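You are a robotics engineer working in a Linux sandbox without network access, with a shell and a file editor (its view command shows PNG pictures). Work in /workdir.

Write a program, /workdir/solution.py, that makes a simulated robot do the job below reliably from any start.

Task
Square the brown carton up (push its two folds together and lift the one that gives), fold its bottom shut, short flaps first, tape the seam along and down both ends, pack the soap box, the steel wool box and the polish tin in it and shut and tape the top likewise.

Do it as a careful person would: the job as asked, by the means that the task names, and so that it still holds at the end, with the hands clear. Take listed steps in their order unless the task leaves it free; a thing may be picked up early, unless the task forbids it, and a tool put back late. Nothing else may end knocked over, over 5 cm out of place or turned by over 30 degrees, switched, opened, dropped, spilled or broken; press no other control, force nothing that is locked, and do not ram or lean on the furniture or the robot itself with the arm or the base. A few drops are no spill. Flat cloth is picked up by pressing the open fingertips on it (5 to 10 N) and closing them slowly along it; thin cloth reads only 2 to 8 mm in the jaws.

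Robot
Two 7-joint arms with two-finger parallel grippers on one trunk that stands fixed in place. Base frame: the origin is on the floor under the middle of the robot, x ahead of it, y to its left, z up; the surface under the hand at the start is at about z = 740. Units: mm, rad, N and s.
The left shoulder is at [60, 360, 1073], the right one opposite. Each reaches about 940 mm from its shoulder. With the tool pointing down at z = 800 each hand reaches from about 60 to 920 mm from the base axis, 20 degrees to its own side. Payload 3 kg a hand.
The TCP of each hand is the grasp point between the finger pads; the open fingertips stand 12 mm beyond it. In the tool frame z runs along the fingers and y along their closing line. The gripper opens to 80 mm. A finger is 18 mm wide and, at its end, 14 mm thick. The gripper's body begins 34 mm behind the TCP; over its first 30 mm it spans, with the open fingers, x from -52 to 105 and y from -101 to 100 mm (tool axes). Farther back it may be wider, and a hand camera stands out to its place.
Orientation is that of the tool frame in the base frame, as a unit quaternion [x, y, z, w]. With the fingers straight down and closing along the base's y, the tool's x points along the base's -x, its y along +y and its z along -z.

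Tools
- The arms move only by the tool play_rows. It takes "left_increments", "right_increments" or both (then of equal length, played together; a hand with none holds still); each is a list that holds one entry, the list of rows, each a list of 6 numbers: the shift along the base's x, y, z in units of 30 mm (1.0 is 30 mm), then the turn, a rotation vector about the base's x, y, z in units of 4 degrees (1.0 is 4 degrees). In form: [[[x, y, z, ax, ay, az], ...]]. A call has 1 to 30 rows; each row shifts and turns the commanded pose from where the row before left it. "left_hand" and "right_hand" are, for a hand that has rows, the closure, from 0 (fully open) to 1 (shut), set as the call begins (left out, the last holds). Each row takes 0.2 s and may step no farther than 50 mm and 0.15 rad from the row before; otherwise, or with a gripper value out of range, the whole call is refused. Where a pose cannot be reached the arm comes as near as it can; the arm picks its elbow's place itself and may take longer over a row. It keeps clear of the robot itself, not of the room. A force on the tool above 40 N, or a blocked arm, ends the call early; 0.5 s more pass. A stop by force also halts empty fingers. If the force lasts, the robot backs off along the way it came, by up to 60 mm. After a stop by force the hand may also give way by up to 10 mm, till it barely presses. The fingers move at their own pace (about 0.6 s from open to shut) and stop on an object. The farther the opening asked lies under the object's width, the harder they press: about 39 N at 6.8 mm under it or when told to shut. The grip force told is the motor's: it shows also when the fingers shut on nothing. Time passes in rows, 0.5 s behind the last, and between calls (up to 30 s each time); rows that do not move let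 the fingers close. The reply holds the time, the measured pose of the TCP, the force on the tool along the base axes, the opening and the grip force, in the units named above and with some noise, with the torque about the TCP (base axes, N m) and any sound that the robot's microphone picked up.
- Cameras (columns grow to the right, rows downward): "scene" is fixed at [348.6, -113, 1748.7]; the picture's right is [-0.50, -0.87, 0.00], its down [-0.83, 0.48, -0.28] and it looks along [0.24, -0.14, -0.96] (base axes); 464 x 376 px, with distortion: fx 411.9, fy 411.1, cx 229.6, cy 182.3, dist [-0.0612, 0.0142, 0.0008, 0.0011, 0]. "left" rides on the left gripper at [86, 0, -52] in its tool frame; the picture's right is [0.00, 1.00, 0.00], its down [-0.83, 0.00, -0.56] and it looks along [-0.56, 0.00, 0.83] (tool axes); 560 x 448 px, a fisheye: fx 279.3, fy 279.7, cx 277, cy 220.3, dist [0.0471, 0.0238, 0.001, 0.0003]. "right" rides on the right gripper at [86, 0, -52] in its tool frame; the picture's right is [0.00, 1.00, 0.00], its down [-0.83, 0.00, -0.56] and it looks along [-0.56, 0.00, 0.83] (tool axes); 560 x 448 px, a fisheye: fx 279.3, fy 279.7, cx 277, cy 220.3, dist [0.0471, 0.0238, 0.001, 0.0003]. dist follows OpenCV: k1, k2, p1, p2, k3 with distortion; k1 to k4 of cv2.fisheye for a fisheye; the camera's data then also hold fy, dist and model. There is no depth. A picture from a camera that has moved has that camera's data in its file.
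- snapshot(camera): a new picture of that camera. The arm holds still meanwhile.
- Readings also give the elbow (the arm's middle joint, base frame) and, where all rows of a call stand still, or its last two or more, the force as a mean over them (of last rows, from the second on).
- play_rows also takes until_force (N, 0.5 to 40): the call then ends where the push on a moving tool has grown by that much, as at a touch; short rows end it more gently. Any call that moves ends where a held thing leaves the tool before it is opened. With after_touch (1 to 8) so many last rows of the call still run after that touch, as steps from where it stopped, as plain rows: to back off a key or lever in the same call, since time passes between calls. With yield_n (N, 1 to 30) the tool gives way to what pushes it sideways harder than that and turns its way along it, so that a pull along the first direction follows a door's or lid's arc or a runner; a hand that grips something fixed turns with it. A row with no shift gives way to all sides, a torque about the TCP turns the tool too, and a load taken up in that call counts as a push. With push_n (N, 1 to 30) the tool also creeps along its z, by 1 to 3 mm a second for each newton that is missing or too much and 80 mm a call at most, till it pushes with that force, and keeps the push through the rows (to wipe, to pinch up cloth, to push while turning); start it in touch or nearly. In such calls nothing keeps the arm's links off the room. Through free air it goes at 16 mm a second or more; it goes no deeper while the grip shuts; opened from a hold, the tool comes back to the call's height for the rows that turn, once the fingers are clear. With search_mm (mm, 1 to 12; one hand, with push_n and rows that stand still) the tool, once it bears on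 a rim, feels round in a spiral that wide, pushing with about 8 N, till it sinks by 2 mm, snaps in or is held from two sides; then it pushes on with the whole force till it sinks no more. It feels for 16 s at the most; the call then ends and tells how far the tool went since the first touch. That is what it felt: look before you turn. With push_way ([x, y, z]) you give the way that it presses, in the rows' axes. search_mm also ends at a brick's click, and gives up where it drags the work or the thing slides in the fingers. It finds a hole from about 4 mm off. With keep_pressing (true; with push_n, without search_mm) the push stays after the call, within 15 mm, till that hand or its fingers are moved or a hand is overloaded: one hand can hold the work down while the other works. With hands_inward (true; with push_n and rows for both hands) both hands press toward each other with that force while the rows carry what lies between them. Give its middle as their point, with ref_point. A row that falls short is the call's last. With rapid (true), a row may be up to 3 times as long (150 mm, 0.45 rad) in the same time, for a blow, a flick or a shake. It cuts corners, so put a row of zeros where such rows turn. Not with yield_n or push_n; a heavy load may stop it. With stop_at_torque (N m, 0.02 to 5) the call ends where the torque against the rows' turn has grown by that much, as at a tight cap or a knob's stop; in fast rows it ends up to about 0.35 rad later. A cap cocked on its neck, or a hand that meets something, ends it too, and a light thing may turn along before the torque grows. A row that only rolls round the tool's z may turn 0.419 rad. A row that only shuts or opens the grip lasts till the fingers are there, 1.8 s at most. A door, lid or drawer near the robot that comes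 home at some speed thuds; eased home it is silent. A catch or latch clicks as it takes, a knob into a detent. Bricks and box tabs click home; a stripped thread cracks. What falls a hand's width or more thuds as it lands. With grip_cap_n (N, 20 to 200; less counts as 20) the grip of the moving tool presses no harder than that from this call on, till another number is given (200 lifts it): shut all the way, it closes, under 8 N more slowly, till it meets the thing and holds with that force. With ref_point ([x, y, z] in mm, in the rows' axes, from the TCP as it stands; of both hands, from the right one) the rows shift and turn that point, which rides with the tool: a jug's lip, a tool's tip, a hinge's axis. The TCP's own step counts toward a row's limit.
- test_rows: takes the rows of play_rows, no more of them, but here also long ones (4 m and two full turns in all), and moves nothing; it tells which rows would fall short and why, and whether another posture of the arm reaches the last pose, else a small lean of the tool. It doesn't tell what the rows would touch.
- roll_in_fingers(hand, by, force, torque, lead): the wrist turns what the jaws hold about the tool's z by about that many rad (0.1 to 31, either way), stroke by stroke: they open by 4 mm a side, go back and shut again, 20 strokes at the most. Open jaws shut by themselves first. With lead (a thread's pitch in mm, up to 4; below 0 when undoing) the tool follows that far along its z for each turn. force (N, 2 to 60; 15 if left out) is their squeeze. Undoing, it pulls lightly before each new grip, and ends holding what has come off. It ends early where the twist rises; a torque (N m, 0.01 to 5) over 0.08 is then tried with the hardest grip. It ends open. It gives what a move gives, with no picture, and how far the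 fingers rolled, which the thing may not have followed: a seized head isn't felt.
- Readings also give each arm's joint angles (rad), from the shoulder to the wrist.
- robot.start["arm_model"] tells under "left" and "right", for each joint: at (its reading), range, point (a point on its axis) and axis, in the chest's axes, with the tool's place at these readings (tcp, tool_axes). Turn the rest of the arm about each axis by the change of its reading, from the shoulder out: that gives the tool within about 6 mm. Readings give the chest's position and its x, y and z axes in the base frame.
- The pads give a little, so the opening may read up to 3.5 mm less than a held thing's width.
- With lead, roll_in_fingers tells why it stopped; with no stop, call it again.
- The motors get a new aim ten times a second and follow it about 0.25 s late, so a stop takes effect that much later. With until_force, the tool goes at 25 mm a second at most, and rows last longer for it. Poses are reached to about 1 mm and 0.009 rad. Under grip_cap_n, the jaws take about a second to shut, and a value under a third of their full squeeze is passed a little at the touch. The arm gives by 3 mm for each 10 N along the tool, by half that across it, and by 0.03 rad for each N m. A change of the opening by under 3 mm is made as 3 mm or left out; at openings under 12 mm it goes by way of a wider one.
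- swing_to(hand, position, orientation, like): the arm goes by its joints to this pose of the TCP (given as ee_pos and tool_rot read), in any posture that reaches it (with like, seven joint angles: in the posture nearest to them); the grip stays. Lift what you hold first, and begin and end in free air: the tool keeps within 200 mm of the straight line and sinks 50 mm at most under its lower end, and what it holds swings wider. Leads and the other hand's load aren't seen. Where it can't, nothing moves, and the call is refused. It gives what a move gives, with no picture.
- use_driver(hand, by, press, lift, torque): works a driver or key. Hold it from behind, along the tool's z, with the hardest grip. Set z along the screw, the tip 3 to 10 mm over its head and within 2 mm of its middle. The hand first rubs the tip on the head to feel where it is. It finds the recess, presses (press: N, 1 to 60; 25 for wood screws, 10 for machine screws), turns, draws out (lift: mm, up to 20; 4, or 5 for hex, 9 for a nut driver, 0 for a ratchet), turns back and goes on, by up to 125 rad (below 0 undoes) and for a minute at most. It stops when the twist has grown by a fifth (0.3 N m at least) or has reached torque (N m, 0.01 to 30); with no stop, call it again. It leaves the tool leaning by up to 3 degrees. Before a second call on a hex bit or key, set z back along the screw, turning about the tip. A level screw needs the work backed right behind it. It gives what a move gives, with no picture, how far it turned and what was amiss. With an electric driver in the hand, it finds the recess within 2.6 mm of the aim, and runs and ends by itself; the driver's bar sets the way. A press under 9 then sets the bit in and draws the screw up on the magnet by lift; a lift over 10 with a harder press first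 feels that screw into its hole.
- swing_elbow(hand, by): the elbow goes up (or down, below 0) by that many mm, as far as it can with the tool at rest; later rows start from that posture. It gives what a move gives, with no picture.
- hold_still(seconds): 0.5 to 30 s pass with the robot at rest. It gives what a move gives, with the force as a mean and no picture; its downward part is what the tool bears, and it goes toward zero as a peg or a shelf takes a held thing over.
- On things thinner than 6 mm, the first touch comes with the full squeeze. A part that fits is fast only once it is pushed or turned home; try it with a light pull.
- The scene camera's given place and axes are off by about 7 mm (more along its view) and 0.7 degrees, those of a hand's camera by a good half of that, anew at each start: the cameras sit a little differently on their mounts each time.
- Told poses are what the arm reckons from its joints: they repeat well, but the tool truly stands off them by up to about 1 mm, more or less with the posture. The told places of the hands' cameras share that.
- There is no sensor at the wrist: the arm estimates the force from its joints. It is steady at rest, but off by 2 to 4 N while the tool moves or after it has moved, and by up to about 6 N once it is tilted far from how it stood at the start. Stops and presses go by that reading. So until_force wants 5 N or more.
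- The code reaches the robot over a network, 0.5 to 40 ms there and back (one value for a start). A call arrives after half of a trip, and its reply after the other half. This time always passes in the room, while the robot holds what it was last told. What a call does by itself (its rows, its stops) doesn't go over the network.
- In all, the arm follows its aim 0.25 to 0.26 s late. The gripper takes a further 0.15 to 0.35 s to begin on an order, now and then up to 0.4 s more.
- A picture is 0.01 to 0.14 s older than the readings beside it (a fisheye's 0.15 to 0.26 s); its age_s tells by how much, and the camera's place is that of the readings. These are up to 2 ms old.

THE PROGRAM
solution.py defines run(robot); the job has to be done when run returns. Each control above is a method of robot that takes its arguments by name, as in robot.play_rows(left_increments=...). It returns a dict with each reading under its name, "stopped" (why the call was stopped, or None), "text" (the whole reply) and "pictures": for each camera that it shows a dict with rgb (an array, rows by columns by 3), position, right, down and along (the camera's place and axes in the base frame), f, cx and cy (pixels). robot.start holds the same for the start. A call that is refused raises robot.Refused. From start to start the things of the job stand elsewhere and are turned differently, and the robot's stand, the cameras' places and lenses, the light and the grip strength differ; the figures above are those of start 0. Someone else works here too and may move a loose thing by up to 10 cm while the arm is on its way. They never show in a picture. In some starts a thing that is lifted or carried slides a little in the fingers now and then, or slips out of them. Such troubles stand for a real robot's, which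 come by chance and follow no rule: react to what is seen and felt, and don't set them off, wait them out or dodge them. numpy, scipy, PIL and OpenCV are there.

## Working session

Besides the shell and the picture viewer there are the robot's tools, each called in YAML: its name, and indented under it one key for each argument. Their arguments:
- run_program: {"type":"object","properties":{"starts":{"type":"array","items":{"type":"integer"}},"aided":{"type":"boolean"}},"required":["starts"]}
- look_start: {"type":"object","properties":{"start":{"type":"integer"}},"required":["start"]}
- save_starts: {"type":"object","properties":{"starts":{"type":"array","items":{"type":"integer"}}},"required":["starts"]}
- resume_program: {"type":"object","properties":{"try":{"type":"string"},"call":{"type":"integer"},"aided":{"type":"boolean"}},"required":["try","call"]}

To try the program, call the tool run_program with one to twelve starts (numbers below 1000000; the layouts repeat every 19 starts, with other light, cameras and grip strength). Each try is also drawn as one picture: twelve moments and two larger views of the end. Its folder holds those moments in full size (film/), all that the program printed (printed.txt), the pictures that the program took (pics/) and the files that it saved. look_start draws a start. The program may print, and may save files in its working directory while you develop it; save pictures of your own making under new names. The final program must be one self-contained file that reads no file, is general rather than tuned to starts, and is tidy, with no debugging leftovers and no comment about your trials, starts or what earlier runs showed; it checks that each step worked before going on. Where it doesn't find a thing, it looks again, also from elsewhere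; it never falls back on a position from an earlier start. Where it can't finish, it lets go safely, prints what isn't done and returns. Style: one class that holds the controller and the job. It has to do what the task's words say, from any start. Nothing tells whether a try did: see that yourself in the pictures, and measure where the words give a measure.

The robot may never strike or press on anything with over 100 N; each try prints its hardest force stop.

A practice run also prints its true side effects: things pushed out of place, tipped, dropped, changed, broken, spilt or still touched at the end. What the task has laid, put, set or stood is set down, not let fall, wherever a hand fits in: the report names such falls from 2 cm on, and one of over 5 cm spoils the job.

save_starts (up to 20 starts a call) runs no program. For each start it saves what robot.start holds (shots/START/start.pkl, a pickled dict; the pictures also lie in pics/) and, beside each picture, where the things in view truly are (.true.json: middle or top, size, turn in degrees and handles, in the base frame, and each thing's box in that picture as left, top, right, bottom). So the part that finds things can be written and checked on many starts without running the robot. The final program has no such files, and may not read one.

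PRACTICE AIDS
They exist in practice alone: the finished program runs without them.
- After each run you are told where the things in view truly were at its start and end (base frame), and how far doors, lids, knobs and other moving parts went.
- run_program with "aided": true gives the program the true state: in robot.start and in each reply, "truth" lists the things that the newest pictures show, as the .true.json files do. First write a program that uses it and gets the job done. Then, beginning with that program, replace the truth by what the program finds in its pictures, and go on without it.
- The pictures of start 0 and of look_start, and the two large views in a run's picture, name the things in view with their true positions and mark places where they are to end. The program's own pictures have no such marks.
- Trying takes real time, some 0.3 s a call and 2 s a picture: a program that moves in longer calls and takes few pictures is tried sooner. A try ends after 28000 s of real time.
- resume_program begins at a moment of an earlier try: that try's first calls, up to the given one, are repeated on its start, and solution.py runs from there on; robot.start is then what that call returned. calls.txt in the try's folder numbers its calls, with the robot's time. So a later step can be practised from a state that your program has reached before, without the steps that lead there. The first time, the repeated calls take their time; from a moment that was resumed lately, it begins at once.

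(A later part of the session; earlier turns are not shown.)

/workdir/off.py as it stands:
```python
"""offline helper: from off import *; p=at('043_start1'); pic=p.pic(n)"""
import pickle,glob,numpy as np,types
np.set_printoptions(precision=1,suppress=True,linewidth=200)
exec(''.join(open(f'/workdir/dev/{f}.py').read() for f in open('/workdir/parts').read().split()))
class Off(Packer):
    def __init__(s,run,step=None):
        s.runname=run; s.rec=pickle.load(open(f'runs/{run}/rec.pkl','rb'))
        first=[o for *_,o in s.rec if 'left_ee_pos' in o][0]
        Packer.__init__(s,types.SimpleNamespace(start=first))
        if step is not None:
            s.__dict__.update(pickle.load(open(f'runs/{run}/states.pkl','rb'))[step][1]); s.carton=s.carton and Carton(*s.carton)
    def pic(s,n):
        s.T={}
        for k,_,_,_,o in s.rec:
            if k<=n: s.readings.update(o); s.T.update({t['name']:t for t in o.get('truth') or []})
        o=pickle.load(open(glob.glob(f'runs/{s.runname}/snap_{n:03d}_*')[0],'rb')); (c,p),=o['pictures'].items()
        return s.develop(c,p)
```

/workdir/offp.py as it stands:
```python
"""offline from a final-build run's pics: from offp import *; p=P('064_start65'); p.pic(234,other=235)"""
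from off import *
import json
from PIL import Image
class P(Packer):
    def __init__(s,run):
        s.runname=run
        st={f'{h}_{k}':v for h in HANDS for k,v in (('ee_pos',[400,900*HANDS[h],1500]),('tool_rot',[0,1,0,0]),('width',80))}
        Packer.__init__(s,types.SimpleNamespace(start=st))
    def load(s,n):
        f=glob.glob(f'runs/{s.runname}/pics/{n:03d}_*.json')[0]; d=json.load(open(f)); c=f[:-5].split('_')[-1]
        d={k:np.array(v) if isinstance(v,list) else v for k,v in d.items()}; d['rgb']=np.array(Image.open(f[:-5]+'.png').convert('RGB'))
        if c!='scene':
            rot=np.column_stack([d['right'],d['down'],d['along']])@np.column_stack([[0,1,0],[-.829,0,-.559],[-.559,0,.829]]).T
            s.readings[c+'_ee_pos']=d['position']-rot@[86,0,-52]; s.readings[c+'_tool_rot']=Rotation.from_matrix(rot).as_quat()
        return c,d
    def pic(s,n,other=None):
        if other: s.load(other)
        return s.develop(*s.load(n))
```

run_program:
  starts: [87,88,89,90,91,92,93,94,95,96]

```text
start 87: the program ran to its end; ended at 875 s after 451 calls; force stops 0; side effects: none; picture: runs/081_start87/film.png
truly, at the start (base frame, mm): brown carton middle [660.0, -5.0, 742.0], turned -90.0 degrees; soap box middle [705.0, 173.0, 757.0], turned 142.0 degrees; brown carton inside top [615.0, -5.0, 818.0], turned -90.0 degrees; steel wool box middle [642.0, 293.0, 760.0], turned 139.0 degrees; polish tin middle [545.0, 182.0, 756.0], turned 101.0 degrees; brown carton back bottom flap middle [571.0, -155.0, 751.0], turned to 0.0 degrees (shut 90.0, open 0.0); brown carton back wall middle [660.0, -155.0, 751.0], turned to 178.0 degrees (shut 90.0, open 0.0); brown carton front bottom flap middle [571.0, -5.0, 742.0], turned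 to 0.0 degrees (shut 90.0, open 0.0); brown carton left bottom flap middle [575.0, 30.0, 748.0], turned to 0.0 degrees (shut 90.0, open 0.0); brown carton back top flap middle [749.0, -155.0, 751.0], turned to 0.0 degrees (shut 90.0, open 0.0); brown carton left wall middle [660.0, 30.0, 748.0], turned to 2.0 degrees (shut 90.0, open 0.0); red tape gun middle [724.0, -386.0, 769.0], turned 10.0 degrees; brown carton front top flap middle [749.0, -5.0, 742.0], turned to 0.0 degrees (shut 90.0, open 0.0); brown carton left top flap middle [745.0, 30.0, 748.0], turned to 0.0 degrees (shut 90.0, open 0.0)
truly, at the end (base frame, mm): brown carton middle [561.0, 80.0, 792.0], turned 12.0 degrees; brown carton left top flap middle [505.0, -10.0, 839.0], turned to 90.0 degrees (shut 90.0, open 0.0); brown carton front top flap middle [569.0, 43.0, 843.0], turned to 90.3 degrees (shut 90.0, open 0.0); brown carton back top flap middle [586.0, -33.0, 843.0], turned to 90.2 degrees (shut 90.0, open 0.0); brown carton left wall middle [468.0, -19.0, 792.0], turned to 89.4 degrees (shut 90.0, open 0.0); brown carton back wall middle [594.0, -70.0, 792.0], turned to 90.6 degrees (shut 90.0, open 0.0); brown carton right top flap middle [649.0, 20.0, 839.0], turned to 90.0 degrees (shut 90.0, open 0.0); brown carton right wall middle [687.0, 28.0, 792.0], turned to 89.4 degrees (shut 90.0, open 0.0); red tape gun middle [725.0, -384.0, 769.0], turned 11.0 degrees
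truly, parts that move: brown carton back bottom flap turns from 90 (shut) to 0 (open) degrees: 0 at the start, 0 to 90.3 on the way, 90 at the end; brown carton back wall turns from 90 (shut) to 0 (open) degrees: 178 at the start, 45 to 178 on the way, 90.6 at the end; brown carton front bottom flap turns from 90 (shut) to 0 (open) degrees: 0 at the start, -1.9 to 90.3 on the way, 90 at the end; brown carton left bottom flap turns from 90 (shut) to 0 (open) degrees: 0 at the start, 0 to 144.5 on the way, 89.7 at the end; brown carton back top flap turns from 90 (shut) to 0 (open) degrees: 0 at the start, -72.6 to 90.3 on the way, 90.2 at the end; brown carton left wall turns from 90 (shut) to 0 (open) degrees: 2 at the start, 2 to 135 on the way, 89.4 at the end; brown carton front top flap turns from 90 (shut) to 0 (open) degrees: 0 at the start, -73 to 90.3 on the way, 90.3 at the end; brown carton left top flap turns from 90 (shut) to 0 (open) degrees: 0 at the start, -4.7 to 129.7 on the way, 90 at the end
The carton is packed and taped.

start 88: the program ran to its end; ended at 809 s after 407 calls; force stops 0; side effects: none; picture: runs/081_start88/film.png
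truly, at the start (base frame, mm): brown carton middle [668.0, -170.0, 742.0], turned -93.0 degrees; soap box middle [764.0, 33.0, 757.0], turned -165.0 degrees; brown carton inside top [624.0, -168.0, 818.0], turned -93.0 degrees; steel wool box middle [670.0, 160.0, 760.0], turned 163.0 degrees; polish tin middle [538.0, 138.0, 756.0], turned 88.0 degrees; brown carton back bottom flap middle [572.0, -315.0, 751.0], turned to 0.0 degrees (shut 90.0, open 0.0); brown carton front bottom flap middle [580.0, -166.0, 742.0], turned to 0.0 degrees (shut 90.0, open 0.0); brown carton left bottom flap middle [585.0, -131.0, 748.0], turned to 0.0 degrees (shut 90.0, open 0.0); brown carton back wall middle [661.0, -320.0, 751.0], turned to 178.0 degrees (shut 90.0, open 0.0); brown carton left wall middle [670.0, -135.0, 748.0], turned to 2.0 degrees (shut 90.0, open 0.0); brown carton back top flap middle [750.0, -324.0, 751.0], turned to 0.0 degrees (shut 90.0, open 0.0); orange cloth middle [863.0, 230.0, 766.0], its own corners [[937.0, 193.0, 743.0], [854.0, 277.0, 743.0], [766.0, 285.0, 743.0], [862.0, 106.0, 743.0]], 28% lying open; brown carton front top flap middle [757.0, -175.0, 742.0], turned to 0.0 degrees (shut 90.0, open 0.0); brown carton left top flap middle [755.0, -139.0, 748.0], turned to 0.0 degrees (shut 90.0, open 0.0); red tape gun middle [674.0, -536.0, 769.0], turned 10.0 degrees
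truly, at the end (base frame, mm): brown carton middle [509.0, 79.0, 792.0], turned 15.0 degrees; brown carton left top flap middle [458.0, -14.0, 839.0], turned to 90.0 degrees (shut 90.0, open 0.0); brown carton front top flap middle [519.0, 42.0, 843.0], turned to 90.3 degrees (shut 90.0, open 0.0); brown carton back top flap middle [540.0, -32.0, 843.0], turned to 90.2 degrees (shut 90.0, open 0.0); brown carton left wall middle [422.0, -24.0, 792.0], turned to 89.4 degrees (shut 90.0, open 0.0); brown carton back wall middle [550.0, -69.0, 792.0], turned to 90.6 degrees (shut 90.0, open 0.0); brown carton right top flap middle [601.0, 24.0, 839.0], turned to 90.0 degrees (shut 90.0, open 0.0)
truly, parts that move: brown carton back bottom flap turns from 90 (shut) to 0 (open) degrees: 0 at the start, 0 to 90.3 on the way, 90 at the end; brown carton front bottom flap turns from 90 (shut) to 0 (open) degrees: 0 at the start, -1.9 to 90.3 on the way, 90 at the end; brown carton left bottom flap turns from 90 (shut) to 0 (open) degrees: 0 at the start, 0 to 141.9 on the way, 89.7 at the end; brown carton back wall turns from 90 (shut) to 0 (open) degrees: 178 at the start, 45 to 178 on the way, 90.6 at the end; brown carton left wall turns from 90 (shut) to 0 (open) degrees: 2 at the start, 2 to 135 on the way, 89.4 at the end; brown carton back top flap turns from 90 (shut) to 0 (open) degrees: 0 at the start, -72.4 to 90.3 on the way, 90.2 at the end; brown carton front top flap turns from 90 (shut) to 0 (open) degrees: 0 at the start, -72.9 to 90.3 on the way, 90.3 at the end; brown carton left top flap turns from 90 (shut) to 0 (open) degrees: 0 at the start, -5.3 to 129.7 on the way, 90 at the end
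The carton is packed and taped.

start 89: the program ran to its end; ended at 797 s after 405 calls; force stops 0; side effects: none; picture: runs/081_start89/film.png
truly, at the start (base frame, mm): brown carton middle [538.0, -71.0, 742.0], turned -108.0 degrees; soap box middle [742.0, 83.0, 757.0], turned -96.0 degrees; brown carton inside top [495.0, -57.0, 818.0], turned -108.0 degrees; steel wool box middle [578.0, 250.0, 760.0], turned -158.0 degrees; polish tin middle [550.0, 125.0, 756.0], turned 125.0 degrees; brown carton back wall middle [492.0, -213.0, 751.0], turned to 178.0 degrees (shut 90.0, open 0.0); brown carton back bottom flap middle [408.0, -186.0, 751.0], turned to 0.0 degrees (shut 90.0, open 0.0); brown carton back top flap middle [577.0, -240.0, 751.0], turned to 0.0 degrees (shut 90.0, open 0.0); brown carton front bottom flap middle [453.0, -44.0, 742.0], turned to 0.0 degrees (shut 90.0, open 0.0); brown carton left wall middle [548.0, -37.0, 748.0], turned to 2.0 degrees (shut 90.0, open 0.0); orange cloth middle [813.0, 330.0, 766.0], its own corners [[887.0, 293.0, 743.0], [803.0, 378.0, 743.0], [715.0, 385.0, 743.0], [812.0, 206.0, 743.0]], 28% lying open; brown carton left bottom flap middle [467.0, -11.0, 748.0], turned to 0.0 degrees (shut 90.0, open 0.0); brown carton front top flap middle [622.0, -97.0, 742.0], turned to 0.0 degrees (shut 90.0, open 0.0); brown carton left top flap middle [629.0, -63.0, 748.0], turned to 0.0 degrees (shut 90.0, open 0.0); red tape gun middle [624.0, -436.0, 769.0], turned 10.0 degrees
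truly, at the end (base frame, mm): brown carton middle [471.0, 79.0, 792.0], turned 16.0 degrees; brown carton left top flap middle [422.0, -15.0, 839.0], turned to 90.0 degrees (shut 90.0, open 0.0); brown carton front top flap middle [481.0, 42.0, 843.0], turned to 90.3 degrees (shut 90.0, open 0.0); brown carton back top flap middle [504.0, -32.0, 843.0], turned to 90.2 degrees (shut 90.0, open 0.0); brown carton left wall middle [385.0, -26.0, 792.0], turned to 89.6 degrees (shut 90.0, open 0.0); brown carton back wall middle [514.0, -69.0, 792.0], turned to 90.4 degrees (shut 90.0, open 0.0); brown carton right top flap middle [563.0, 25.0, 839.0], turned to 90.0 degrees (shut 90.0, open 0.0); brown carton right wall middle [600.0, 36.0, 792.0], turned to 89.6 degrees (shut 90.0, open 0.0)
truly, parts that move: brown carton back wall turns from 90 (shut) to 0 (open) degrees: 178 at the start, 45 to 178 on the way, 90.4 at the end; brown carton back bottom flap turns from 90 (shut) to 0 (open) degrees: 0 at the start, 0 to 90.3 on the way, 90 at the end; brown carton back top flap turns from 90 (shut) to 0 (open) degrees: 0 at the start, -72.6 to 90.3 on the way, 90.2 at the end; brown carton front bottom flap turns from 90 (shut) to 0 (open) degrees: 0 at the start, -1.9 to 90.3 on the way, 90 at the end; brown carton left wall turns from 90 (shut) to 0 (open) degrees: 2 at the start, 2 to 135 on the way, 89.6 at the end; brown carton left bottom flap turns from 90 (shut) to 0 (open) degrees: 0 at the start, 0 to 141.1 on the way, 89.7 at the end; brown carton front top flap turns from 90 (shut) to 0 (open) degrees: 0 at the start, -72.9 to 90.3 on the way, 90.3 at the end; brown carton left top flap turns from 90 (shut) to 0 (open) degrees: 0 at the start, -3.5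 to 131.3 on the way, 90 at the end
The carton is packed and taped.

start 90: the program ran to its end; ended at 803 s after 402 calls; force stops 0; side effects: none; picture: runs/081_start90/film.png
truly, at the start (base frame, mm): brown carton middle [560.0, -55.0, 742.0], turned -90.0 degrees; soap box middle [726.0, 125.0, 757.0], turned 179.0 degrees; brown carton inside top [515.0, -55.0, 818.0], turned -90.0 degrees; steel wool box middle [590.0, 234.0, 760.0], turned -121.0 degrees; polish tin middle [598.0, 101.0, 756.0], turned -130.0 degrees; brown carton back top flap middle [649.0, -205.0, 751.0], turned to 0.0 degrees (shut 90.0, open 0.0); brown carton back wall middle [560.0, -205.0, 751.0], turned to 178.0 degrees (shut 90.0, open 0.0); brown carton back bottom flap middle [471.0, -205.0, 751.0], turned to 0.0 degrees (shut 90.0, open 0.0); red tape gun middle [624.0, -436.0, 769.0], turned 10.0 degrees; brown carton front top flap middle [649.0, -55.0, 742.0], turned to 0.0 degrees (shut 90.0, open 0.0); orange cloth middle [813.0, 330.0, 766.0], its own corners [[887.0, 293.0, 743.0], [804.0, 377.0, 743.0], [716.0, 385.0, 743.0], [812.0, 206.0, 743.0]], 28% lying open; carton leaflet middle [889.0, -130.0, 873.0], turned -90.0 degrees; brown carton left top flap middle [645.0, -20.0, 748.0], turned to 0.0 degrees (shut 90.0, open 0.0); brown carton left wall middle [560.0, -20.0, 748.0], turned to 2.0 degrees (shut 90.0, open 0.0); brown carton front bottom flap middle [471.0, -55.0, 742.0], turned to 0.0 degrees (shut 90.0, open 0.0); brown carton left bottom flap middle [475.0, -20.0, 748.0], turned to 0.0 degrees (shut 90.0, open 0.0)
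truly, at the end (base frame, mm): brown carton middle [478.0, 82.0, 792.0], turned 15.0 degrees; brown carton left top flap middle [428.0, -11.0, 839.0], turned to 90.0 degrees (shut 90.0, open 0.0); brown carton front top flap middle [488.0, 45.0, 843.0], turned to 90.3 degrees (shut 90.0, open 0.0); brown carton back top flap middle [510.0, -29.0, 843.0], turned to 90.2 degrees (shut 90.0, open 0.0); brown carton left wall middle [391.0, -22.0, 792.0], turned to 89.3 degrees (shut 90.0, open 0.0); brown carton back wall middle [520.0, -66.0, 792.0], turned to 90.7 degrees (shut 90.0, open 0.0); brown carton right top flap middle [570.0, 27.0, 839.0], turned to 90.0 degrees (shut 90.0, open 0.0); brown carton right wall middle [607.0, 37.0, 792.0], turned to 89.3 degrees (shut 90.0, open 0.0)
truly, parts that move: brown carton back top flap turns from 90 (shut) to 0 (open) degrees: 0 at the start, -72.4 to 90.3 on the way, 90.2 at the end; brown carton back wall turns from 90 (shut) to 0 (open) degrees: 178 at the start, 45 to 178 on the way, 90.7 at the end; brown carton back bottom flap turns from 90 (shut) to 0 (open) degrees: 0 at the start, 0 to 90.3 on the way, 90 at the end; brown carton front top flap turns from 90 (shut) to 0 (open) degrees: 0 at the start, -73.5 to 90.3 on the way, 90.3 at the end; brown carton left top flap turns from 90 (shut) to 0 (open) degrees: 0 at the start, -4.6 to 131.7 on the way, 90 at the end; brown carton left wall turns from 90 (shut) to 0 (open) degrees: 2 at the start, 2 to 135 on the way, 89.3 at the end; brown carton front bottom flap turns from 90 (shut) to 0 (open) degrees: 0 at the start, -1.9 to 90.3 on the way, 90 at the end; brown carton left bottom flap turns from 90 (shut) to 0 (open) degrees: 0 at the start, 0 to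 142.4 on the way, 89.7 at the end
The carton is packed and taped.

start 91: the program ran to its end; ended at 770 s after 386 calls; force stops 0; side effects: none; picture: runs/081_start91/film.png
truly, at the start (base frame, mm): brown carton middle [527.0, -139.0, 742.0], turned -96.0 degrees; soap box middle [700.0, 52.0, 757.0], turned -154.0 degrees; brown carton inside top [483.0, -134.0, 818.0], turned -96.0 degrees; steel wool box middle [581.0, 59.0, 760.0], turned -95.0 degrees; polish tin middle [496.0, 76.0, 756.0], turned -159.0 degrees; brown carton back wall middle [511.0, -288.0, 751.0], turned to 178.0 degrees (shut 90.0, open 0.0); brown carton back top flap middle [599.0, -298.0, 751.0], turned to 0.0 degrees (shut 90.0, open 0.0); brown carton back bottom flap middle [422.0, -278.0, 751.0], turned to 0.0 degrees (shut 90.0, open 0.0); brown carton front top flap middle [616.0, -149.0, 742.0], turned to 0.0 degrees (shut 90.0, open 0.0); brown carton left wall middle [531.0, -104.0, 748.0], turned to 2.0 degrees (shut 90.0, open 0.0); brown carton front bottom flap middle [439.0, -129.0, 742.0], turned to 0.0 degrees (shut 90.0, open 0.0); brown carton left top flap middle [616.0, -114.0, 748.0], turned to 0.0 degrees (shut 90.0, open 0.0); brown carton left bottom flap middle [447.0, -95.0, 748.0], turned to 0.0 degrees (shut 90.0, open 0.0); orange cloth middle [813.0, 230.0, 766.0], its own corners [[887.0, 193.0, 743.0], [803.0, 278.0, 743.0], [715.0, 285.0, 743.0], [812.0, 106.0, 743.0]], 28% lying open; red tape gun middle [624.0, -536.0, 769.0], turned 10.0 degrees
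truly, at the end (base frame, mm): brown carton middle [476.0, 82.0, 792.0], turned 16.0 degrees; brown carton left top flap middle [427.0, -12.0, 839.0], turned to 90.0 degrees (shut 90.0, open 0.0); brown carton front top flap middle [486.0, 45.0, 843.0], turned to 90.3 degrees (shut 90.0, open 0.0); brown carton back top flap middle [510.0, -28.0, 843.0], turned to 90.2 degrees (shut 90.0, open 0.0); brown carton left wall middle [391.0, -23.0, 792.0], turned to 89.2 degrees (shut 90.0, open 0.0); brown carton back wall middle [520.0, -65.0, 792.0], turned to 90.8 degrees (shut 90.0, open 0.0); brown carton right top flap middle [569.0, 29.0, 839.0], turned to 90.0 degrees (shut 90.0, open 0.0); brown carton right wall middle [605.0, 40.0, 792.0], turned to 89.2 degrees (shut 90.0, open 0.0)
truly, parts that move: brown carton back wall turns from 90 (shut) to 0 (open) degrees: 178 at the start, 45 to 178 on the way, 90.8 at the end; brown carton back top flap turns from 90 (shut) to 0 (open) degrees: 0 at the start, -73.3 to 90.3 on the way, 90.2 at the end; brown carton back bottom flap turns from 90 (shut) to 0 (open) degrees: 0 at the start, 0 to 90.3 on the way, 90 at the end; brown carton front top flap turns from 90 (shut) to 0 (open) degrees: 0 at the start, -73.4 to 90.3 on the way, 90.3 at the end; brown carton left wall turns from 90 (shut) to 0 (open) degrees: 2 at the start, 2 to 135 on the way, 89.2 at the end; brown carton front bottom flap turns from 90 (shut) to 0 (open) degrees: 0 at the start, -2 to 90.3 on the way, 90 at the end; brown carton left top flap turns from 90 (shut) to 0 (open) degrees: 0 at the start, -5.6 to 131.3 on the way, 90 at the end; brown carton left bottom flap turns from 90 (shut) to 0 (open) degrees: 0 at the start, 0 to 142.7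 on the way, 89.7 at the end
The carton is packed and taped.

start 92: the program ran to its end; ended at 781 s after 387 calls; force stops 0; side effects: none; picture: runs/081_start92/film.png
truly, at the start (base frame, mm): brown carton middle [573.0, -100.0, 742.0], turned -72.0 degrees; soap box middle [770.0, 69.0, 757.0], turned 161.0 degrees; brown carton inside top [531.0, -113.0, 818.0], turned -72.0 degrees; steel wool box middle [635.0, 197.0, 760.0], turned 155.0 degrees; polish tin middle [564.0, 93.0, 756.0], turned -18.0 degrees; brown carton back bottom flap middle [534.0, -270.0, 751.0], turned to 0.0 degrees (shut 90.0, open 0.0); brown carton back wall middle [619.0, -243.0, 751.0], turned to 178.0 degrees (shut 90.0, open 0.0); brown carton front bottom flap middle [489.0, -127.0, 742.0], turned to 0.0 degrees (shut 90.0, open 0.0); brown carton left bottom flap middle [482.0, -92.0, 748.0], turned to 0.0 degrees (shut 90.0, open 0.0); brown carton left wall middle [563.0, -66.0, 748.0], turned to 2.0 degrees (shut 90.0, open 0.0); brown carton back top flap middle [703.0, -216.0, 751.0], turned to 0.0 degrees (shut 90.0, open 0.0); brown carton front top flap middle [658.0, -73.0, 742.0], turned to 0.0 degrees (shut 90.0, open 0.0); brown carton left top flap middle [644.0, -41.0, 748.0], turned to 0.0 degrees (shut 90.0, open 0.0); red tape gun middle [624.0, -436.0, 769.0], turned 10.0 degrees; orange cloth middle [813.0, 330.0, 766.0], its own corners [[887.0, 293.0, 743.0], [803.0, 378.0, 743.0], [715.0, 385.0, 743.0], [812.0, 206.0, 743.0]], 28% lying open
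truly, at the end (base frame, mm): brown carton middle [478.0, 78.0, 792.0], turned 15.0 degrees; brown carton left top flap middle [427.0, -15.0, 839.0], turned to 90.0 degrees (shut 90.0, open 0.0); brown carton front top flap middle [487.0, 41.0, 843.0], turned to 90.3 degrees (shut 90.0, open 0.0); brown carton back top flap middle [509.0, -34.0, 843.0], turned to 90.2 degrees (shut 90.0, open 0.0); brown carton left wall middle [390.0, -25.0, 792.0], turned to 89.3 degrees (shut 90.0, open 0.0); brown carton back wall middle [518.0, -70.0, 792.0], turned to 90.7 degrees (shut 90.0, open 0.0); brown carton right top flap middle [569.0, 22.0, 839.0], turned to 90.0 degrees (shut 90.0, open 0.0); brown carton right wall middle [606.0, 32.0, 792.0], turned to 89.3 degrees (shut 90.0, open 0.0)
truly, parts that move: brown carton back bottom flap turns from 90 (shut) to 0 (open) degrees: 0 at the start, 0 to 90.3 on the way, 90 at the end; brown carton back wall turns from 90 (shut) to 0 (open) degrees: 178 at the start, 45 to 178 on the way, 90.7 at the end; brown carton front bottom flap turns from 90 (shut) to 0 (open) degrees: 0 at the start, -1.9 to 90.3 on the way, 90 at the end; brown carton left bottom flap turns from 90 (shut) to 0 (open) degrees: 0 at the start, 0 to 144.3 on the way, 89.7 at the end; brown carton left wall turns from 90 (shut) to 0 (open) degrees: 2 at the start, 2 to 135 on the way, 89.3 at the end; brown carton back top flap turns from 90 (shut) to 0 (open) degrees: 0 at the start, -72.2 to 90.3 on the way, 90.2 at the end; brown carton front top flap turns from 90 (shut) to 0 (open) degrees: 0 at the start, -73.8 to 90.3 on the way, 90.3 at the end; brown carton left top flap turns from 90 (shut) to 0 (open) degrees: 0 at the start, -5.2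 to 130.5 on the way, 90 at the end
The carton is packed and taped.

start 93: the program ran to its end; ended at 807 s after 411 calls; force stops 0; side effects: none; picture: runs/081_start93/film.png
truly, at the start (base frame, mm): brown carton middle [593.0, -106.0, 742.0], turned -73.0 degrees; soap box middle [622.0, 86.0, 757.0], turned 14.0 degrees; brown carton inside top [550.0, -119.0, 818.0], turned -73.0 degrees; steel wool box middle [405.0, 131.0, 760.0], turned 96.0 degrees; polish tin middle [576.0, 188.0, 756.0], turned -86.0 degrees; orange cloth middle [763.0, 280.0, 766.0], its own corners [[837.0, 243.0, 743.0], [754.0, 327.0, 743.0], [666.0, 335.0, 743.0], [762.0, 156.0, 743.0]], 28% lying open; brown carton back bottom flap middle [550.0, -275.0, 751.0], turned to 0.0 degrees (shut 90.0, open 0.0); brown carton back wall middle [636.0, -250.0, 751.0], turned to 178.0 degrees (shut 90.0, open 0.0); brown carton left top flap middle [664.0, -48.0, 748.0], turned to 0.0 degrees (shut 90.0, open 0.0); red tape gun middle [574.0, -486.0, 769.0], turned 10.0 degrees; brown carton back top flap middle [721.0, -224.0, 751.0], turned to 0.0 degrees (shut 90.0, open 0.0); brown carton front bottom flap middle [507.0, -131.0, 742.0], turned to 0.0 degrees (shut 90.0, open 0.0); brown carton left wall middle [583.0, -72.0, 748.0], turned to 2.0 degrees (shut 90.0, open 0.0); brown carton left bottom flap middle [501.0, -97.0, 748.0], turned to 0.0 degrees (shut 90.0, open 0.0); brown carton front top flap middle [678.0, -81.0, 742.0], turned to 0.0 degrees (shut 90.0, open 0.0)
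truly, at the end (base frame, mm): brown carton middle [476.0, 81.0, 792.0], turned 15.0 degrees; brown carton left top flap middle [425.0, -12.0, 839.0], turned to 90.0 degrees (shut 90.0, open 0.0); brown carton front top flap middle [486.0, 45.0, 843.0], turned to 90.3 degrees (shut 90.0, open 0.0); brown carton back top flap middle [507.0, -30.0, 843.0], turned to 90.2 degrees (shut 90.0, open 0.0); brown carton left wall middle [389.0, -22.0, 792.0], turned to 89.3 degrees (shut 90.0, open 0.0); brown carton back wall middle [518.0, -66.0, 792.0], turned to 90.7 degrees (shut 90.0, open 0.0); brown carton right top flap middle [568.0, 26.0, 839.0], turned to 90.0 degrees (shut 90.0, open 0.0)
truly, parts that move: brown carton back bottom flap turns from 90 (shut) to 0 (open) degrees: 0 at the start, 0 to 90.3 on the way, 90 at the end; brown carton back wall turns from 90 (shut) to 0 (open) degrees: 178 at the start, 45 to 178 on the way, 90.7 at the end; brown carton left top flap turns from 90 (shut) to 0 (open) degrees: 0 at the start, -5.3 to 132.3 on the way, 90 at the end; brown carton back top flap turns from 90 (shut) to 0 (open) degrees: 0 at the start, -72.9 to 90.3 on the way, 90.2 at the end; brown carton front bottom flap turns from 90 (shut) to 0 (open) degrees: 0 at the start, -1.9 to 90.3 on the way, 90 at the end; brown carton left wall turns from 90 (shut) to 0 (open) degrees: 2 at the start, 2 to 135 on the way, 89.3 at the end; brown carton left bottom flap turns from 90 (shut) to 0 (open) degrees: 0 at the start, 0 to 142.6 on the way, 89.7 at the end; brown carton front top flap turns from 90 (shut) to 0 (open) degrees: 0 at the start, -72.9 to 90.3 on the way, 90.3 at the end
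The carton is packed and taped.

start 94: the program ran to its end; ended at 852 s after 438 calls; force stops 0; side effects: none; picture: runs/081_start94/film.png
truly, at the start (base frame, mm): brown carton middle [421.0, -221.0, 742.0], turned -76.0 degrees; soap box middle [525.0, 120.0, 757.0], turned -98.0 degrees; brown carton inside top [378.0, -232.0, 818.0], turned -76.0 degrees; steel wool box middle [493.0, -12.0, 760.0], turned -25.0 degrees; polish tin middle [337.0, 95.0, 756.0], turned 177.0 degrees; brown carton back wall middle [457.0, -367.0, 751.0], turned to 178.0 degrees (shut 90.0, open 0.0); brown carton back top flap middle [543.0, -346.0, 751.0], turned to 0.0 degrees (shut 90.0, open 0.0); brown carton back bottom flap middle [370.0, -388.0, 751.0], turned to 0.0 degrees (shut 90.0, open 0.0); brown carton front top flap middle [507.0, -200.0, 742.0], turned to 0.0 degrees (shut 90.0, open 0.0); brown carton left wall middle [413.0, -187.0, 748.0], turned to 2.0 degrees (shut 90.0, open 0.0); brown carton left top flap middle [495.0, -167.0, 748.0], turned to 0.0 degrees (shut 90.0, open 0.0); brown carton front bottom flap middle [335.0, -242.0, 742.0], turned to 0.0 degrees (shut 90.0, open 0.0); brown carton left bottom flap middle [330.0, -207.0, 748.0], turned to 0.0 degrees (shut 90.0, open 0.0); red tape gun middle [524.0, -536.0, 769.0], turned 10.0 degrees; orange cloth middle [713.0, 230.0, 766.0], its own corners [[787.0, 193.0, 743.0], [703.0, 278.0, 743.0], [615.0, 285.0, 743.0], [712.0, 106.0, 743.0]], 28% lying open; carton leaflet middle [780.0, -136.0, 873.0], turned -85.0 degrees
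truly, at the end (base frame, mm): brown carton middle [473.0, 78.0, 792.0], turned 17.0 degrees; brown carton left top flap middle [426.0, -16.0, 839.0], turned to 90.0 degrees (shut 90.0, open 0.0); brown carton front top flap middle [484.0, 42.0, 843.0], turned to 90.3 degrees (shut 90.0, open 0.0); brown carton back top flap middle [508.0, -31.0, 843.0], turned to 90.2 degrees (shut 90.0, open 0.0); brown carton left wall middle [389.0, -28.0, 792.0], turned to 89.3 degrees (shut 90.0, open 0.0); brown carton back wall middle [520.0, -68.0, 792.0], turned to 90.7 degrees (shut 90.0, open 0.0); brown carton right top flap middle [567.0, 27.0, 839.0], turned to 90.0 degrees (shut 90.0, open 0.0); orange cloth middle [713.0, 230.0, 766.0], its own corners [[787.0, 193.0, 743.0], [703.0, 278.0, 743.0], [615.0, 285.0, 743.0], [712.0, 106.0, 743.0]], 28% lying open; carton leaflet middle [780.0, -136.0, 873.0], turned -85.0 degrees
truly, parts that move: brown carton back wall turns from 90 (shut) to 0 (open) degrees: 178 at the start, 45 to 178 on the way, 90.7 at the end; brown carton back top flap turns from 90 (shut) to 0 (open) degrees: 0 at the start, -73.6 to 90.3 on the way, 90.2 at the end; brown carton back bottom flap turns from 90 (shut) to 0 (open) degrees: 0 at the start, 0 to 90.3 on the way, 90 at the end; brown carton front top flap turns from 90 (shut) to 0 (open) degrees: 0 at the start, -72.6 to 90.3 on the way, 90.3 at the end; brown carton left wall turns from 90 (shut) to 0 (open) degrees: 2 at the start, 2 to 135 on the way, 89.3 at the end; brown carton left top flap turns from 90 (shut) to 0 (open) degrees: 0 at the start, -4.2 to 131.1 on the way, 90 at the end; brown carton front bottom flap turns from 90 (shut) to 0 (open) degrees: 0 at the start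, -2 to 90.3 on the way, 90 at the end; brown carton left bottom flap turns from 90 (shut) to 0 (open) degrees: 0 at the start, 0 to 142.7 on the way, 89.7 at the end
The carton is packed and taped.

start 95: the program ran to its end; ended at 782 s after 387 calls; force stops 0; side effects: none; picture: runs/081_start95/film.png
truly, at the start (base frame, mm): brown carton middle [503.0, -245.0, 742.0], turned -79.0 degrees; soap box middle [667.0, -18.0, 757.0], turned 109.0 degrees; brown carton inside top [459.0, -254.0, 818.0], turned -79.0 degrees; steel wool box middle [487.0, -31.0, 760.0], turned 38.0 degrees; polish tin middle [499.0, 118.0, 756.0], turned -109.0 degrees; brown carton back wall middle [531.0, -393.0, 751.0], turned to 178.0 degrees (shut 90.0, open 0.0); brown carton back bottom flap middle [443.0, -409.0, 751.0], turned to 0.0 degrees (shut 90.0, open 0.0); brown carton back top flap middle [618.0, -376.0, 751.0], turned to 0.0 degrees (shut 90.0, open 0.0); red tape gun middle [574.0, -586.0, 769.0], turned 10.0 degrees; brown carton front bottom flap middle [415.0, -262.0, 742.0], turned to 0.0 degrees (shut 90.0, open 0.0); brown carton left wall middle [496.0, -211.0, 748.0], turned to 2.0 degrees (shut 90.0, open 0.0); brown carton front top flap middle [590.0, -229.0, 742.0], turned to 0.0 degrees (shut 90.0, open 0.0); brown carton left bottom flap middle [413.0, -227.0, 748.0], turned to 0.0 degrees (shut 90.0, open 0.0); brown carton left top flap middle [580.0, -195.0, 748.0], turned to 0.0 degrees (shut 90.0, open 0.0); orange cloth middle [763.0, 180.0, 766.0], its own corners [[837.0, 143.0, 743.0], [753.0, 228.0, 743.0], [665.0, 235.0, 743.0], [762.0, 56.0, 743.0]], 28% lying open; carton leaflet middle [887.0, -265.0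, 873.0], turned -81.0 degrees
truly, at the end (base frame, mm): brown carton middle [481.0, 81.0, 792.0], turned 15.0 degrees; brown carton left top flap middle [430.0, -12.0, 839.0], turned to 90.0 degrees (shut 90.0, open 0.0); brown carton front top flap middle [491.0, 44.0, 843.0], turned to 90.3 degrees (shut 90.0, open 0.0); brown carton back top flap middle [511.0, -31.0, 843.0], turned to 90.2 degrees (shut 90.0, open 0.0); brown carton left wall middle [393.0, -22.0, 792.0], turned to 89.5 degrees (shut 90.0, open 0.0); brown carton back wall middle [521.0, -68.0, 792.0], turned to 90.5 degrees (shut 90.0, open 0.0); brown carton right top flap middle [572.0, 25.0, 839.0], turned to 90.0 degrees (shut 90.0, open 0.0); orange cloth middle [763.0, 180.0, 766.0], its own corners [[837.0, 143.0, 743.0], [753.0, 228.0, 743.0], [665.0, 235.0, 743.0], [762.0, 56.0, 743.0]], 28% lying open
truly, parts that move: brown carton back wall turns from 90 (shut) to 0 (open) degrees: 178 at the start, 45 to 178 on the way, 90.5 at the end; brown carton back bottom flap turns from 90 (shut) to 0 (open) degrees: 0 at the start, 0 to 90.3 on the way, 90 at the end; brown carton back top flap turns from 90 (shut) to 0 (open) degrees: 0 at the start, -72.3 to 90.3 on the way, 90.2 at the end; brown carton front bottom flap turns from 90 (shut) to 0 (open) degrees: 0 at the start, -2 to 90.3 on the way, 90 at the end; brown carton left wall turns from 90 (shut) to 0 (open) degrees: 2 at the start, 2 to 135 on the way, 89.5 at the end; brown carton front top flap turns from 90 (shut) to 0 (open) degrees: 0 at the start, -73 to 90.3 on the way, 90.3 at the end; brown carton left bottom flap turns from 90 (shut) to 0 (open) degrees: 0 at the start, 0 to 141 on the way, 89.7 at the end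; brown carton left top flap turns from 90 (shut) to 0 (open) degrees: 0 at the start, -5.3 to 131.2 on the way, 90 at the end
The carton is packed and taped.

start 96: the program ran to its end; ended at 804 s after 404 calls; force stops 0; side effects: none; picture: runs/081_start96/film.png
truly, at the start (base frame, mm): brown carton middle [638.0, -104.0, 742.0], turned -111.0 degrees; soap box middle [642.0, 129.0, 757.0], turned 114.0 degrees; brown carton inside top [596.0, -88.0, 818.0], turned -111.0 degrees; steel wool box middle [500.0, 129.0, 760.0], turned -99.0 degrees; polish tin middle [532.0, 297.0, 756.0], turned -150.0 degrees; brown carton back bottom flap middle [502.0, -212.0, 751.0], turned to 0.0 degrees (shut 90.0, open 0.0); brown carton back wall middle [585.0, -244.0, 751.0], turned to 178.0 degrees (shut 90.0, open 0.0); brown carton right bottom flap middle [493.0, -247.0, 744.0], turned to -0.0 degrees (shut 90.0, open 0.0); brown carton back top flap middle [668.0, -276.0, 751.0], turned to 0.0 degrees (shut 90.0, open 0.0); brown carton front bottom flap middle [555.0, -72.0, 742.0], turned to 0.0 degrees (shut 90.0, open 0.0); brown carton left bottom flap middle [571.0, -41.0, 748.0], turned to 0.0 degrees (shut 90.0, open 0.0); brown carton left wall middle [650.0, -71.0, 748.0], turned to 2.0 degrees (shut 90.0, open 0.0); brown carton front top flap middle [721.0, -135.0, 742.0], turned to 0.0 degrees (shut 90.0, open 0.0); red tape gun middle [674.0, -436.0, 769.0], turned 10.0 degrees; brown carton left top flap middle [730.0, -101.0, 748.0], turned to 0.0 degrees (shut 90.0, open 0.0)
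truly, at the end (base frame, mm): brown carton middle [507.0, 82.0, 792.0], turned 15.0 degrees; brown carton left top flap middle [456.0, -11.0, 839.0], turned to 90.0 degrees (shut 90.0, open 0.0); brown carton front top flap middle [516.0, 45.0, 843.0], turned to 90.3 degrees (shut 90.0, open 0.0); brown carton back top flap middle [537.0, -29.0, 843.0], turned to 90.2 degrees (shut 90.0, open 0.0); brown carton left wall middle [419.0, -21.0, 792.0], turned to 89.4 degrees (shut 90.0, open 0.0); brown carton back wall middle [547.0, -66.0, 792.0], turned to 90.6 degrees (shut 90.0, open 0.0); brown carton right wall middle [635.0, 36.0, 792.0], turned to 89.4 degrees (shut 90.0, open 0.0)
truly, parts that move: brown carton back bottom flap turns from 90 (shut) to 0 (open) degrees: 0 at the start, 0 to 90.3 on the way, 90 at the end; brown carton back wall turns from 90 (shut) to 0 (open) degrees: 178 at the start, 45 to 178 on the way, 90.6 at the end; brown carton right bottom flap turns from 90 (shut) to 0 (open) degrees: -0 at the start, -0 to 144.4 on the way, 89.7 at the end; brown carton back top flap turns from 90 (shut) to 0 (open) degrees: 0 at the start, -73 to 90.3 on the way, 90.2 at the end; brown carton front bottom flap turns from 90 (shut) to 0 (open) degrees: 0 at the start, -1.9 to 90.3 on the way, 90 at the end; brown carton left bottom flap turns from 90 (shut) to 0 (open) degrees: 0 at the start, 0 to 142.9 on the way, 89.7 at the end; brown carton left wall turns from 90 (shut) to 0 (open) degrees: 2 at the start, 2 to 135 on the way, 89.4 at the end; brown carton front top flap turns from 90 (shut) to 0 (open) degrees: 0 at the start, -73 to 90.3 on the way, 90.3 at the end
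The carton is packed and taped.
```

```bash
cd /workdir && cat tl.py | head -60; for s in 87 88 89 90 91 92 93 94 95 96; do echo "== $s  swing_elbow: $(grep -c swing_elbow runs/081_start$s/calls.txt)"; grep -n swing_elbow runs/081_start$s/calls.txt | cut -c1-100; python3 tl.py 081_start$s 2>&1 | cut -c1-160; done
```

```text
"""tl.py RUN... : tape lengths down both ends, from final-build pictures"""
from offp import *
import sys,os
for run in sys.argv[1:]:
    p=P(run); fs=sorted(os.path.basename(f)[:-5] for f in glob.glob(f'runs/{run}/pics/*.json')); ns=[(int(f[:3]),f[4:]) for f in fs]
    for i in range(len(ns)-5):
        w=ns[i:i+6]
        if [c for _,c in w]==['left','right','left','right','left','left'] and [n-w[0][0] for n,_ in w][:4]==[0,1,2,3] and w[5][0]-w[0][0]<10:
            pics=[p.pic(w[0][0],w[1][0]),p.pic(w[1][0])]
            st='bottom up' if p.pose('left')[0][2]>1080 else 'upright'
            k,m=p.measure(pics,Carton(np.array([p.pose('left')[0][0]+85,10,740.]),15,st,0,SHUT)); p.carton=k; o=[]
            for side,(n,_) in zip((1,-1),w[4:]):
                q=p.pic(n); c=np.array([p.tape_contrast(q,side*114,-u) for u in range(8,90)]); lev=np.median(c[:20])
                o.append((8+int(np.argmax(np.convolve(c,np.ones(3)/3,'same')[1:]<lev/2))+1,int(lev*100)))
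            print(run,w[0][0],st,'far %s near %s'%tuple(o))
== 87  swing_elbow: 3
42:42 63.8 s swing_elbow
43:43 64.7 s swing_elbow
190:190 373.3 s swing_elbow
081_start87 286 bottom up far (63, 11) near (60, 44)
081_start87 494 upright far (9, 12) near (9, 39)
== 88  swing_elbow: 2
290:290 561.1 s swing_elbow
291:291 561.9 s swing_elbow
081_start88 215 bottom up far (61, 12) near (58, 48)
081_start88 449 upright far (9, 11) near (9, 46)
== 89  swing_elbow: 2
289:289 555.8 s swing_elbow
290:290 556.6 s swing_elbow
081_start89 214 bottom up far (58, 12) near (62, 42)
081_start89 447 upright far (9, 12) near (89, 40)
== 90  swing_elbow: 2
30:30 47.8 s swing_elbow
31:31 48.7 s swing_elbow
081_start90 233 bottom up far (55, 12) near (57, 45)
081_start90 443 upright far (9, 12) near (89, 41)
== 91  swing_elbow: 0
081_start91 216 bottom up far (76, 13) near (63, 45)
081_start91 427 upright far (9, 13) near (83, 41)
== 92  swing_elbow: 0
081_start92 216 bottom up far (64, 13) near (61, 40)
081_start92 427 upright far (9, 12) near (89, 39)
== 93  swing_elbow: 2
20:20 25.7 s swing_elbow
21:21 26.5 s swing_elbow
081_start93 241 bottom up far (57, 12) near (58, 37)
081_start93 451 upright far (9, 12) near (79, 29)
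== 94  swing_elbow: 4
20:20 25.8 s swing_elbow
21:21 26.6 s swing_elbow
257:257 503.9 s swing_elbow
258:258 504.7 s swing_elbow
081_start94 241 bottom up far (54, 15) near (60, 35)
081_start94 479 upright far (9, 9) near (89, 26)
== 95  swing_elbow: 0
081_start95 215 bottom up far (62, 14) near (64, 39)
081_start95 426 upright far (9, 10) near (84, 26)
== 96  swing_elbow: 2
30:30 42.7 s swing_elbow
31:31 43.5 s swing_elbow
081_start96 234 bottom up far (70, 13) near (65, 46)
081_start96 445 upright far (9, 13) near (9, 46)
```

View /workdir/runs/081_start87/film.png

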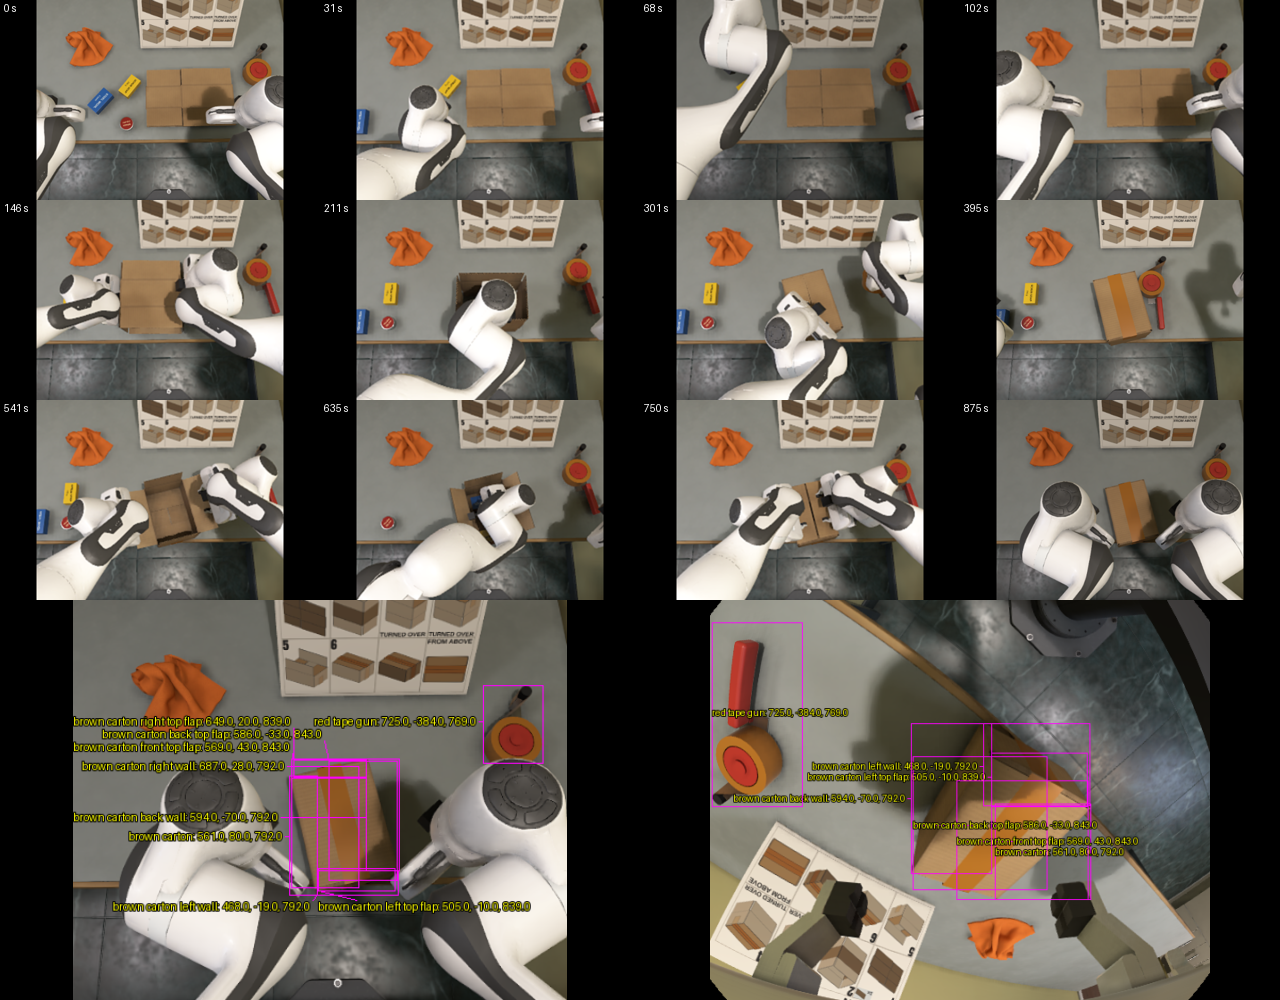

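```bash
cd /workdir && cat pv.py; cat offp.py; ls runs/081_start87 | head; sed -n 34,46p runs/081_start87/calls.txt | cut -c1-200; sed -n 182,192p runs/081_start87/calls.txt | cut -c1-200; for x in 88:290 89:289 90:30 93:20 94:20 94:257 96:30; do s=${x%:*}; n=${x#*:}; echo "== $x"; sed -n $((n-9)),$((n))p runs/081_start$s/calls.txt | cut -c1-120 | tr '\n' ';'; echo; done; ls runs/081_start88/pics | tail -22 | tr '\n' ' '
```

```text
#!/usr/bin/env python3
# pv.py RUN_startS cols scale n ... -> v/a.png  (from pics/)
import sys,glob,numpy as np,cv2
r,n,sc=sys.argv[1],int(sys.argv[2]),float(sys.argv[3]); L=[]
for k in sys.argv[4:]:
    f=glob.glob('runs/%s/pics/%03d_*.png'%(r,int(k)))[0]; im=cv2.imread(f); c=f[:-4].split('_')[-1]
    if c!='scene': im=im[::-1,::-1]
    im=cv2.resize(im,(int(560*sc),int(448*sc)),interpolation=cv2.INTER_CUBIC if sc>=0.83 else cv2.INTER_AREA); im=(255*(im/255.)**0.75).astype(np.uint8)
    cv2.putText(im,k+c,(3,14),0,0.5,(0,255,255),1); L.append(im)
while len(L)%n: L.append(L[0]*0)
cv2.imwrite('v/a.png',np.vstack([np.hstack(L[i:i+n]) for i in range(0,len(L),n)]))
"""offline from a final-build run's pics: from offp import *; p=P('064_start65'); p.pic(234,other=235)"""
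from off import *
import json
from PIL import Image
class P(Packer):
    def __init__(s,run):
        s.runname=run
        st={f'{h}_{k}':v for h in HANDS for k,v in (('ee_pos',[400,900*HANDS[h],1500]),('tool_rot',[0,1,0,0]),('width',80))}
        Packer.__init__(s,types.SimpleNamespace(start=st))
    def load(s,n):
        f=glob.glob(f'runs/{s.runname}/pics/{n:03d}_*.json')[0]; d=json.load(open(f)); c=f[:-5].split('_')[-1]
        d={k:np.array(v) if isinstance(v,list) else v for k,v in d.items()}; d['rgb']=np.array(Image.open(f[:-5]+'.png').convert('RGB'))
        if c!='scene':
            rot=np.column_stack([d['right'],d['down'],d['along']])@np.column_stack([[0,1,0],[-.829,0,-.559],[-.559,0,.829]]).T
            s.readings[c+'_ee_pos']=d['position']-rot@[86,0,-52]; s.readings[c+'_tool_rot']=Rotation.from_matrix(rot).as_quat()
        return c,d
    def pic(s,n,other=None):
        if other: s.load(other)
        return s.develop(*s.load(n))
calls.txt
film
film.png
pics
printed.txt
solution.py
34 50.6 s play_rows
35 50.6 s snapshot
36 52.2 s play_rows
37 55.7 s play_rows
38 58.0 s play_rows
39 59.5 s play_rows
40 61.5 s play_rows
41 63.0 s play_rows
42 63.8 s swing_elbow
43 64.7 s swing_elbow
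44 68.2 s play_rows
45 70.1 s swing_to
46 71.9 s swing_to
182 358.2 s play_rows
183 360.0 s play_rows
184 361.1 s play_rows
185 363.7 s play_rows
186 367.7 s play_rows
187 369.2 s play_rows
188 371.1 s play_rows
189 372.5 s play_rows
190 373.3 s swing_elbow
191 375.4 s play_rows
192 377.6 s swing_to
== 88:290
281 548.5 s play_rows;282 548.5 s snapshot;283 551.6 s play_rows;284 551.7 s snapshot;285 552.7 s play_rows;286 555.6 s play_rows;287 557.1 s play_rows;288 558.7 s play_rows;289 560.2 s play_rows;290 561.1 s swing_elbow;
== 89:289
280 543.6 s play_rows;281 543.6 s snapshot;282 546.5 s play_rows;283 546.5 s snapshot;284 547.5 s play_rows;285 550.5 s play_rows;286 552.0 s play_rows;287 553.5 s play_rows;288 555.0 s play_rows;289 555.8 s swing_elbow;
== 90:30
21 31.1 s snapshot;22 34.7 s play_rows;23 34.7 s snapshot;24 36.3 s play_rows;25 39.8 s play_rows;26 41.9 s play_rows;27 43.4 s play_rows;28 45.4 s play_rows;29 46.9 s play_rows;30 47.8 s swing_elbow;
== 93:20
11 9.5 s snapshot;12 10.5 s play_rows;13 14.0 s play_rows;14 16.1 s play_rows;15 17.4 s play_rows;16 19.7 s play_rows;17 21.2 s play_rows;18 23.3 s play_rows;19 24.9 s play_rows;20 25.7 s swing_elbow;
== 94:20
11 10.4 s snapshot;12 11.4 s play_rows;13 14.9 s play_rows;14 17.0 s play_rows;15 18.3 s play_rows;16 20.1 s play_rows;17 21.6 s play_rows;18 23.5 s play_rows;19 25.0 s play_rows;20 25.8 s swing_elbow;
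== 94:257
248 490.6 s play_rows;249 490.6 s snapshot;250 491.6 s play_rows;251 495.1 s play_rows;252 497.2 s play_rows;253 498.4 s play_rows;254 499.9 s play_rows;255 501.6 s play_rows;256 503.1 s play_rows;257 503.9 s swing_elbow;
== 96:30
21 26.1 s snapshot;22 30.1 s play_rows;23 30.1 s snapshot;24 31.1 s play_rows;25 34.6 s play_rows;26 36.9 s play_rows;27 38.4 s play_rows;28 40.4 s play_rows;29 41.9 s play_rows;30 42.7 s swing_elbow;
401_right.json 401_right.png 402_right.json 402_right.png 406_right.json 406_right.png 412_right.json 412_right.png 445_right.json 445_right.png 449_left.json 449_left.png 450_right.json 450_right.png 451_left.json 451_left.png 452_right.json 452_right.png 454_left.json 454_left.png 456_left.json 456_left.png 
```

```bash
cd /workdir && cat > ends.py <<'E'
"""ends.py RUN first last : the last two left pictures (top tape ends) of each try -> v/a.png"""
import sys,glob,numpy as np,cv2
L=[]
for s in sys.argv[2:]:
    fs=sorted(glob.glob(f'runs/{sys.argv[1]}_start{s}/pics/*_left.png'))[-2:]
    for f,t in zip(fs,('far','near')):
        im=cv2.imread(f)[::-1,::-1][60:340,140:420]
        im=(255*(im/255.)**0.7).astype(np.uint8).copy()
        cv2.putText(im,s+' '+t,(3,14),0,0.5,(0,255,255),1); L.append(im)
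while len(L)%4: L.append(L[0]*0)
cv2.imwrite('v/a.png',np.vstack([np.hstack(L[i:i+4]) for i in range(0,len(L),4)]))
E
python3 ends.py 081 87 88 89 90 91 92 93 94 95 96
```

```text
(no output)
```

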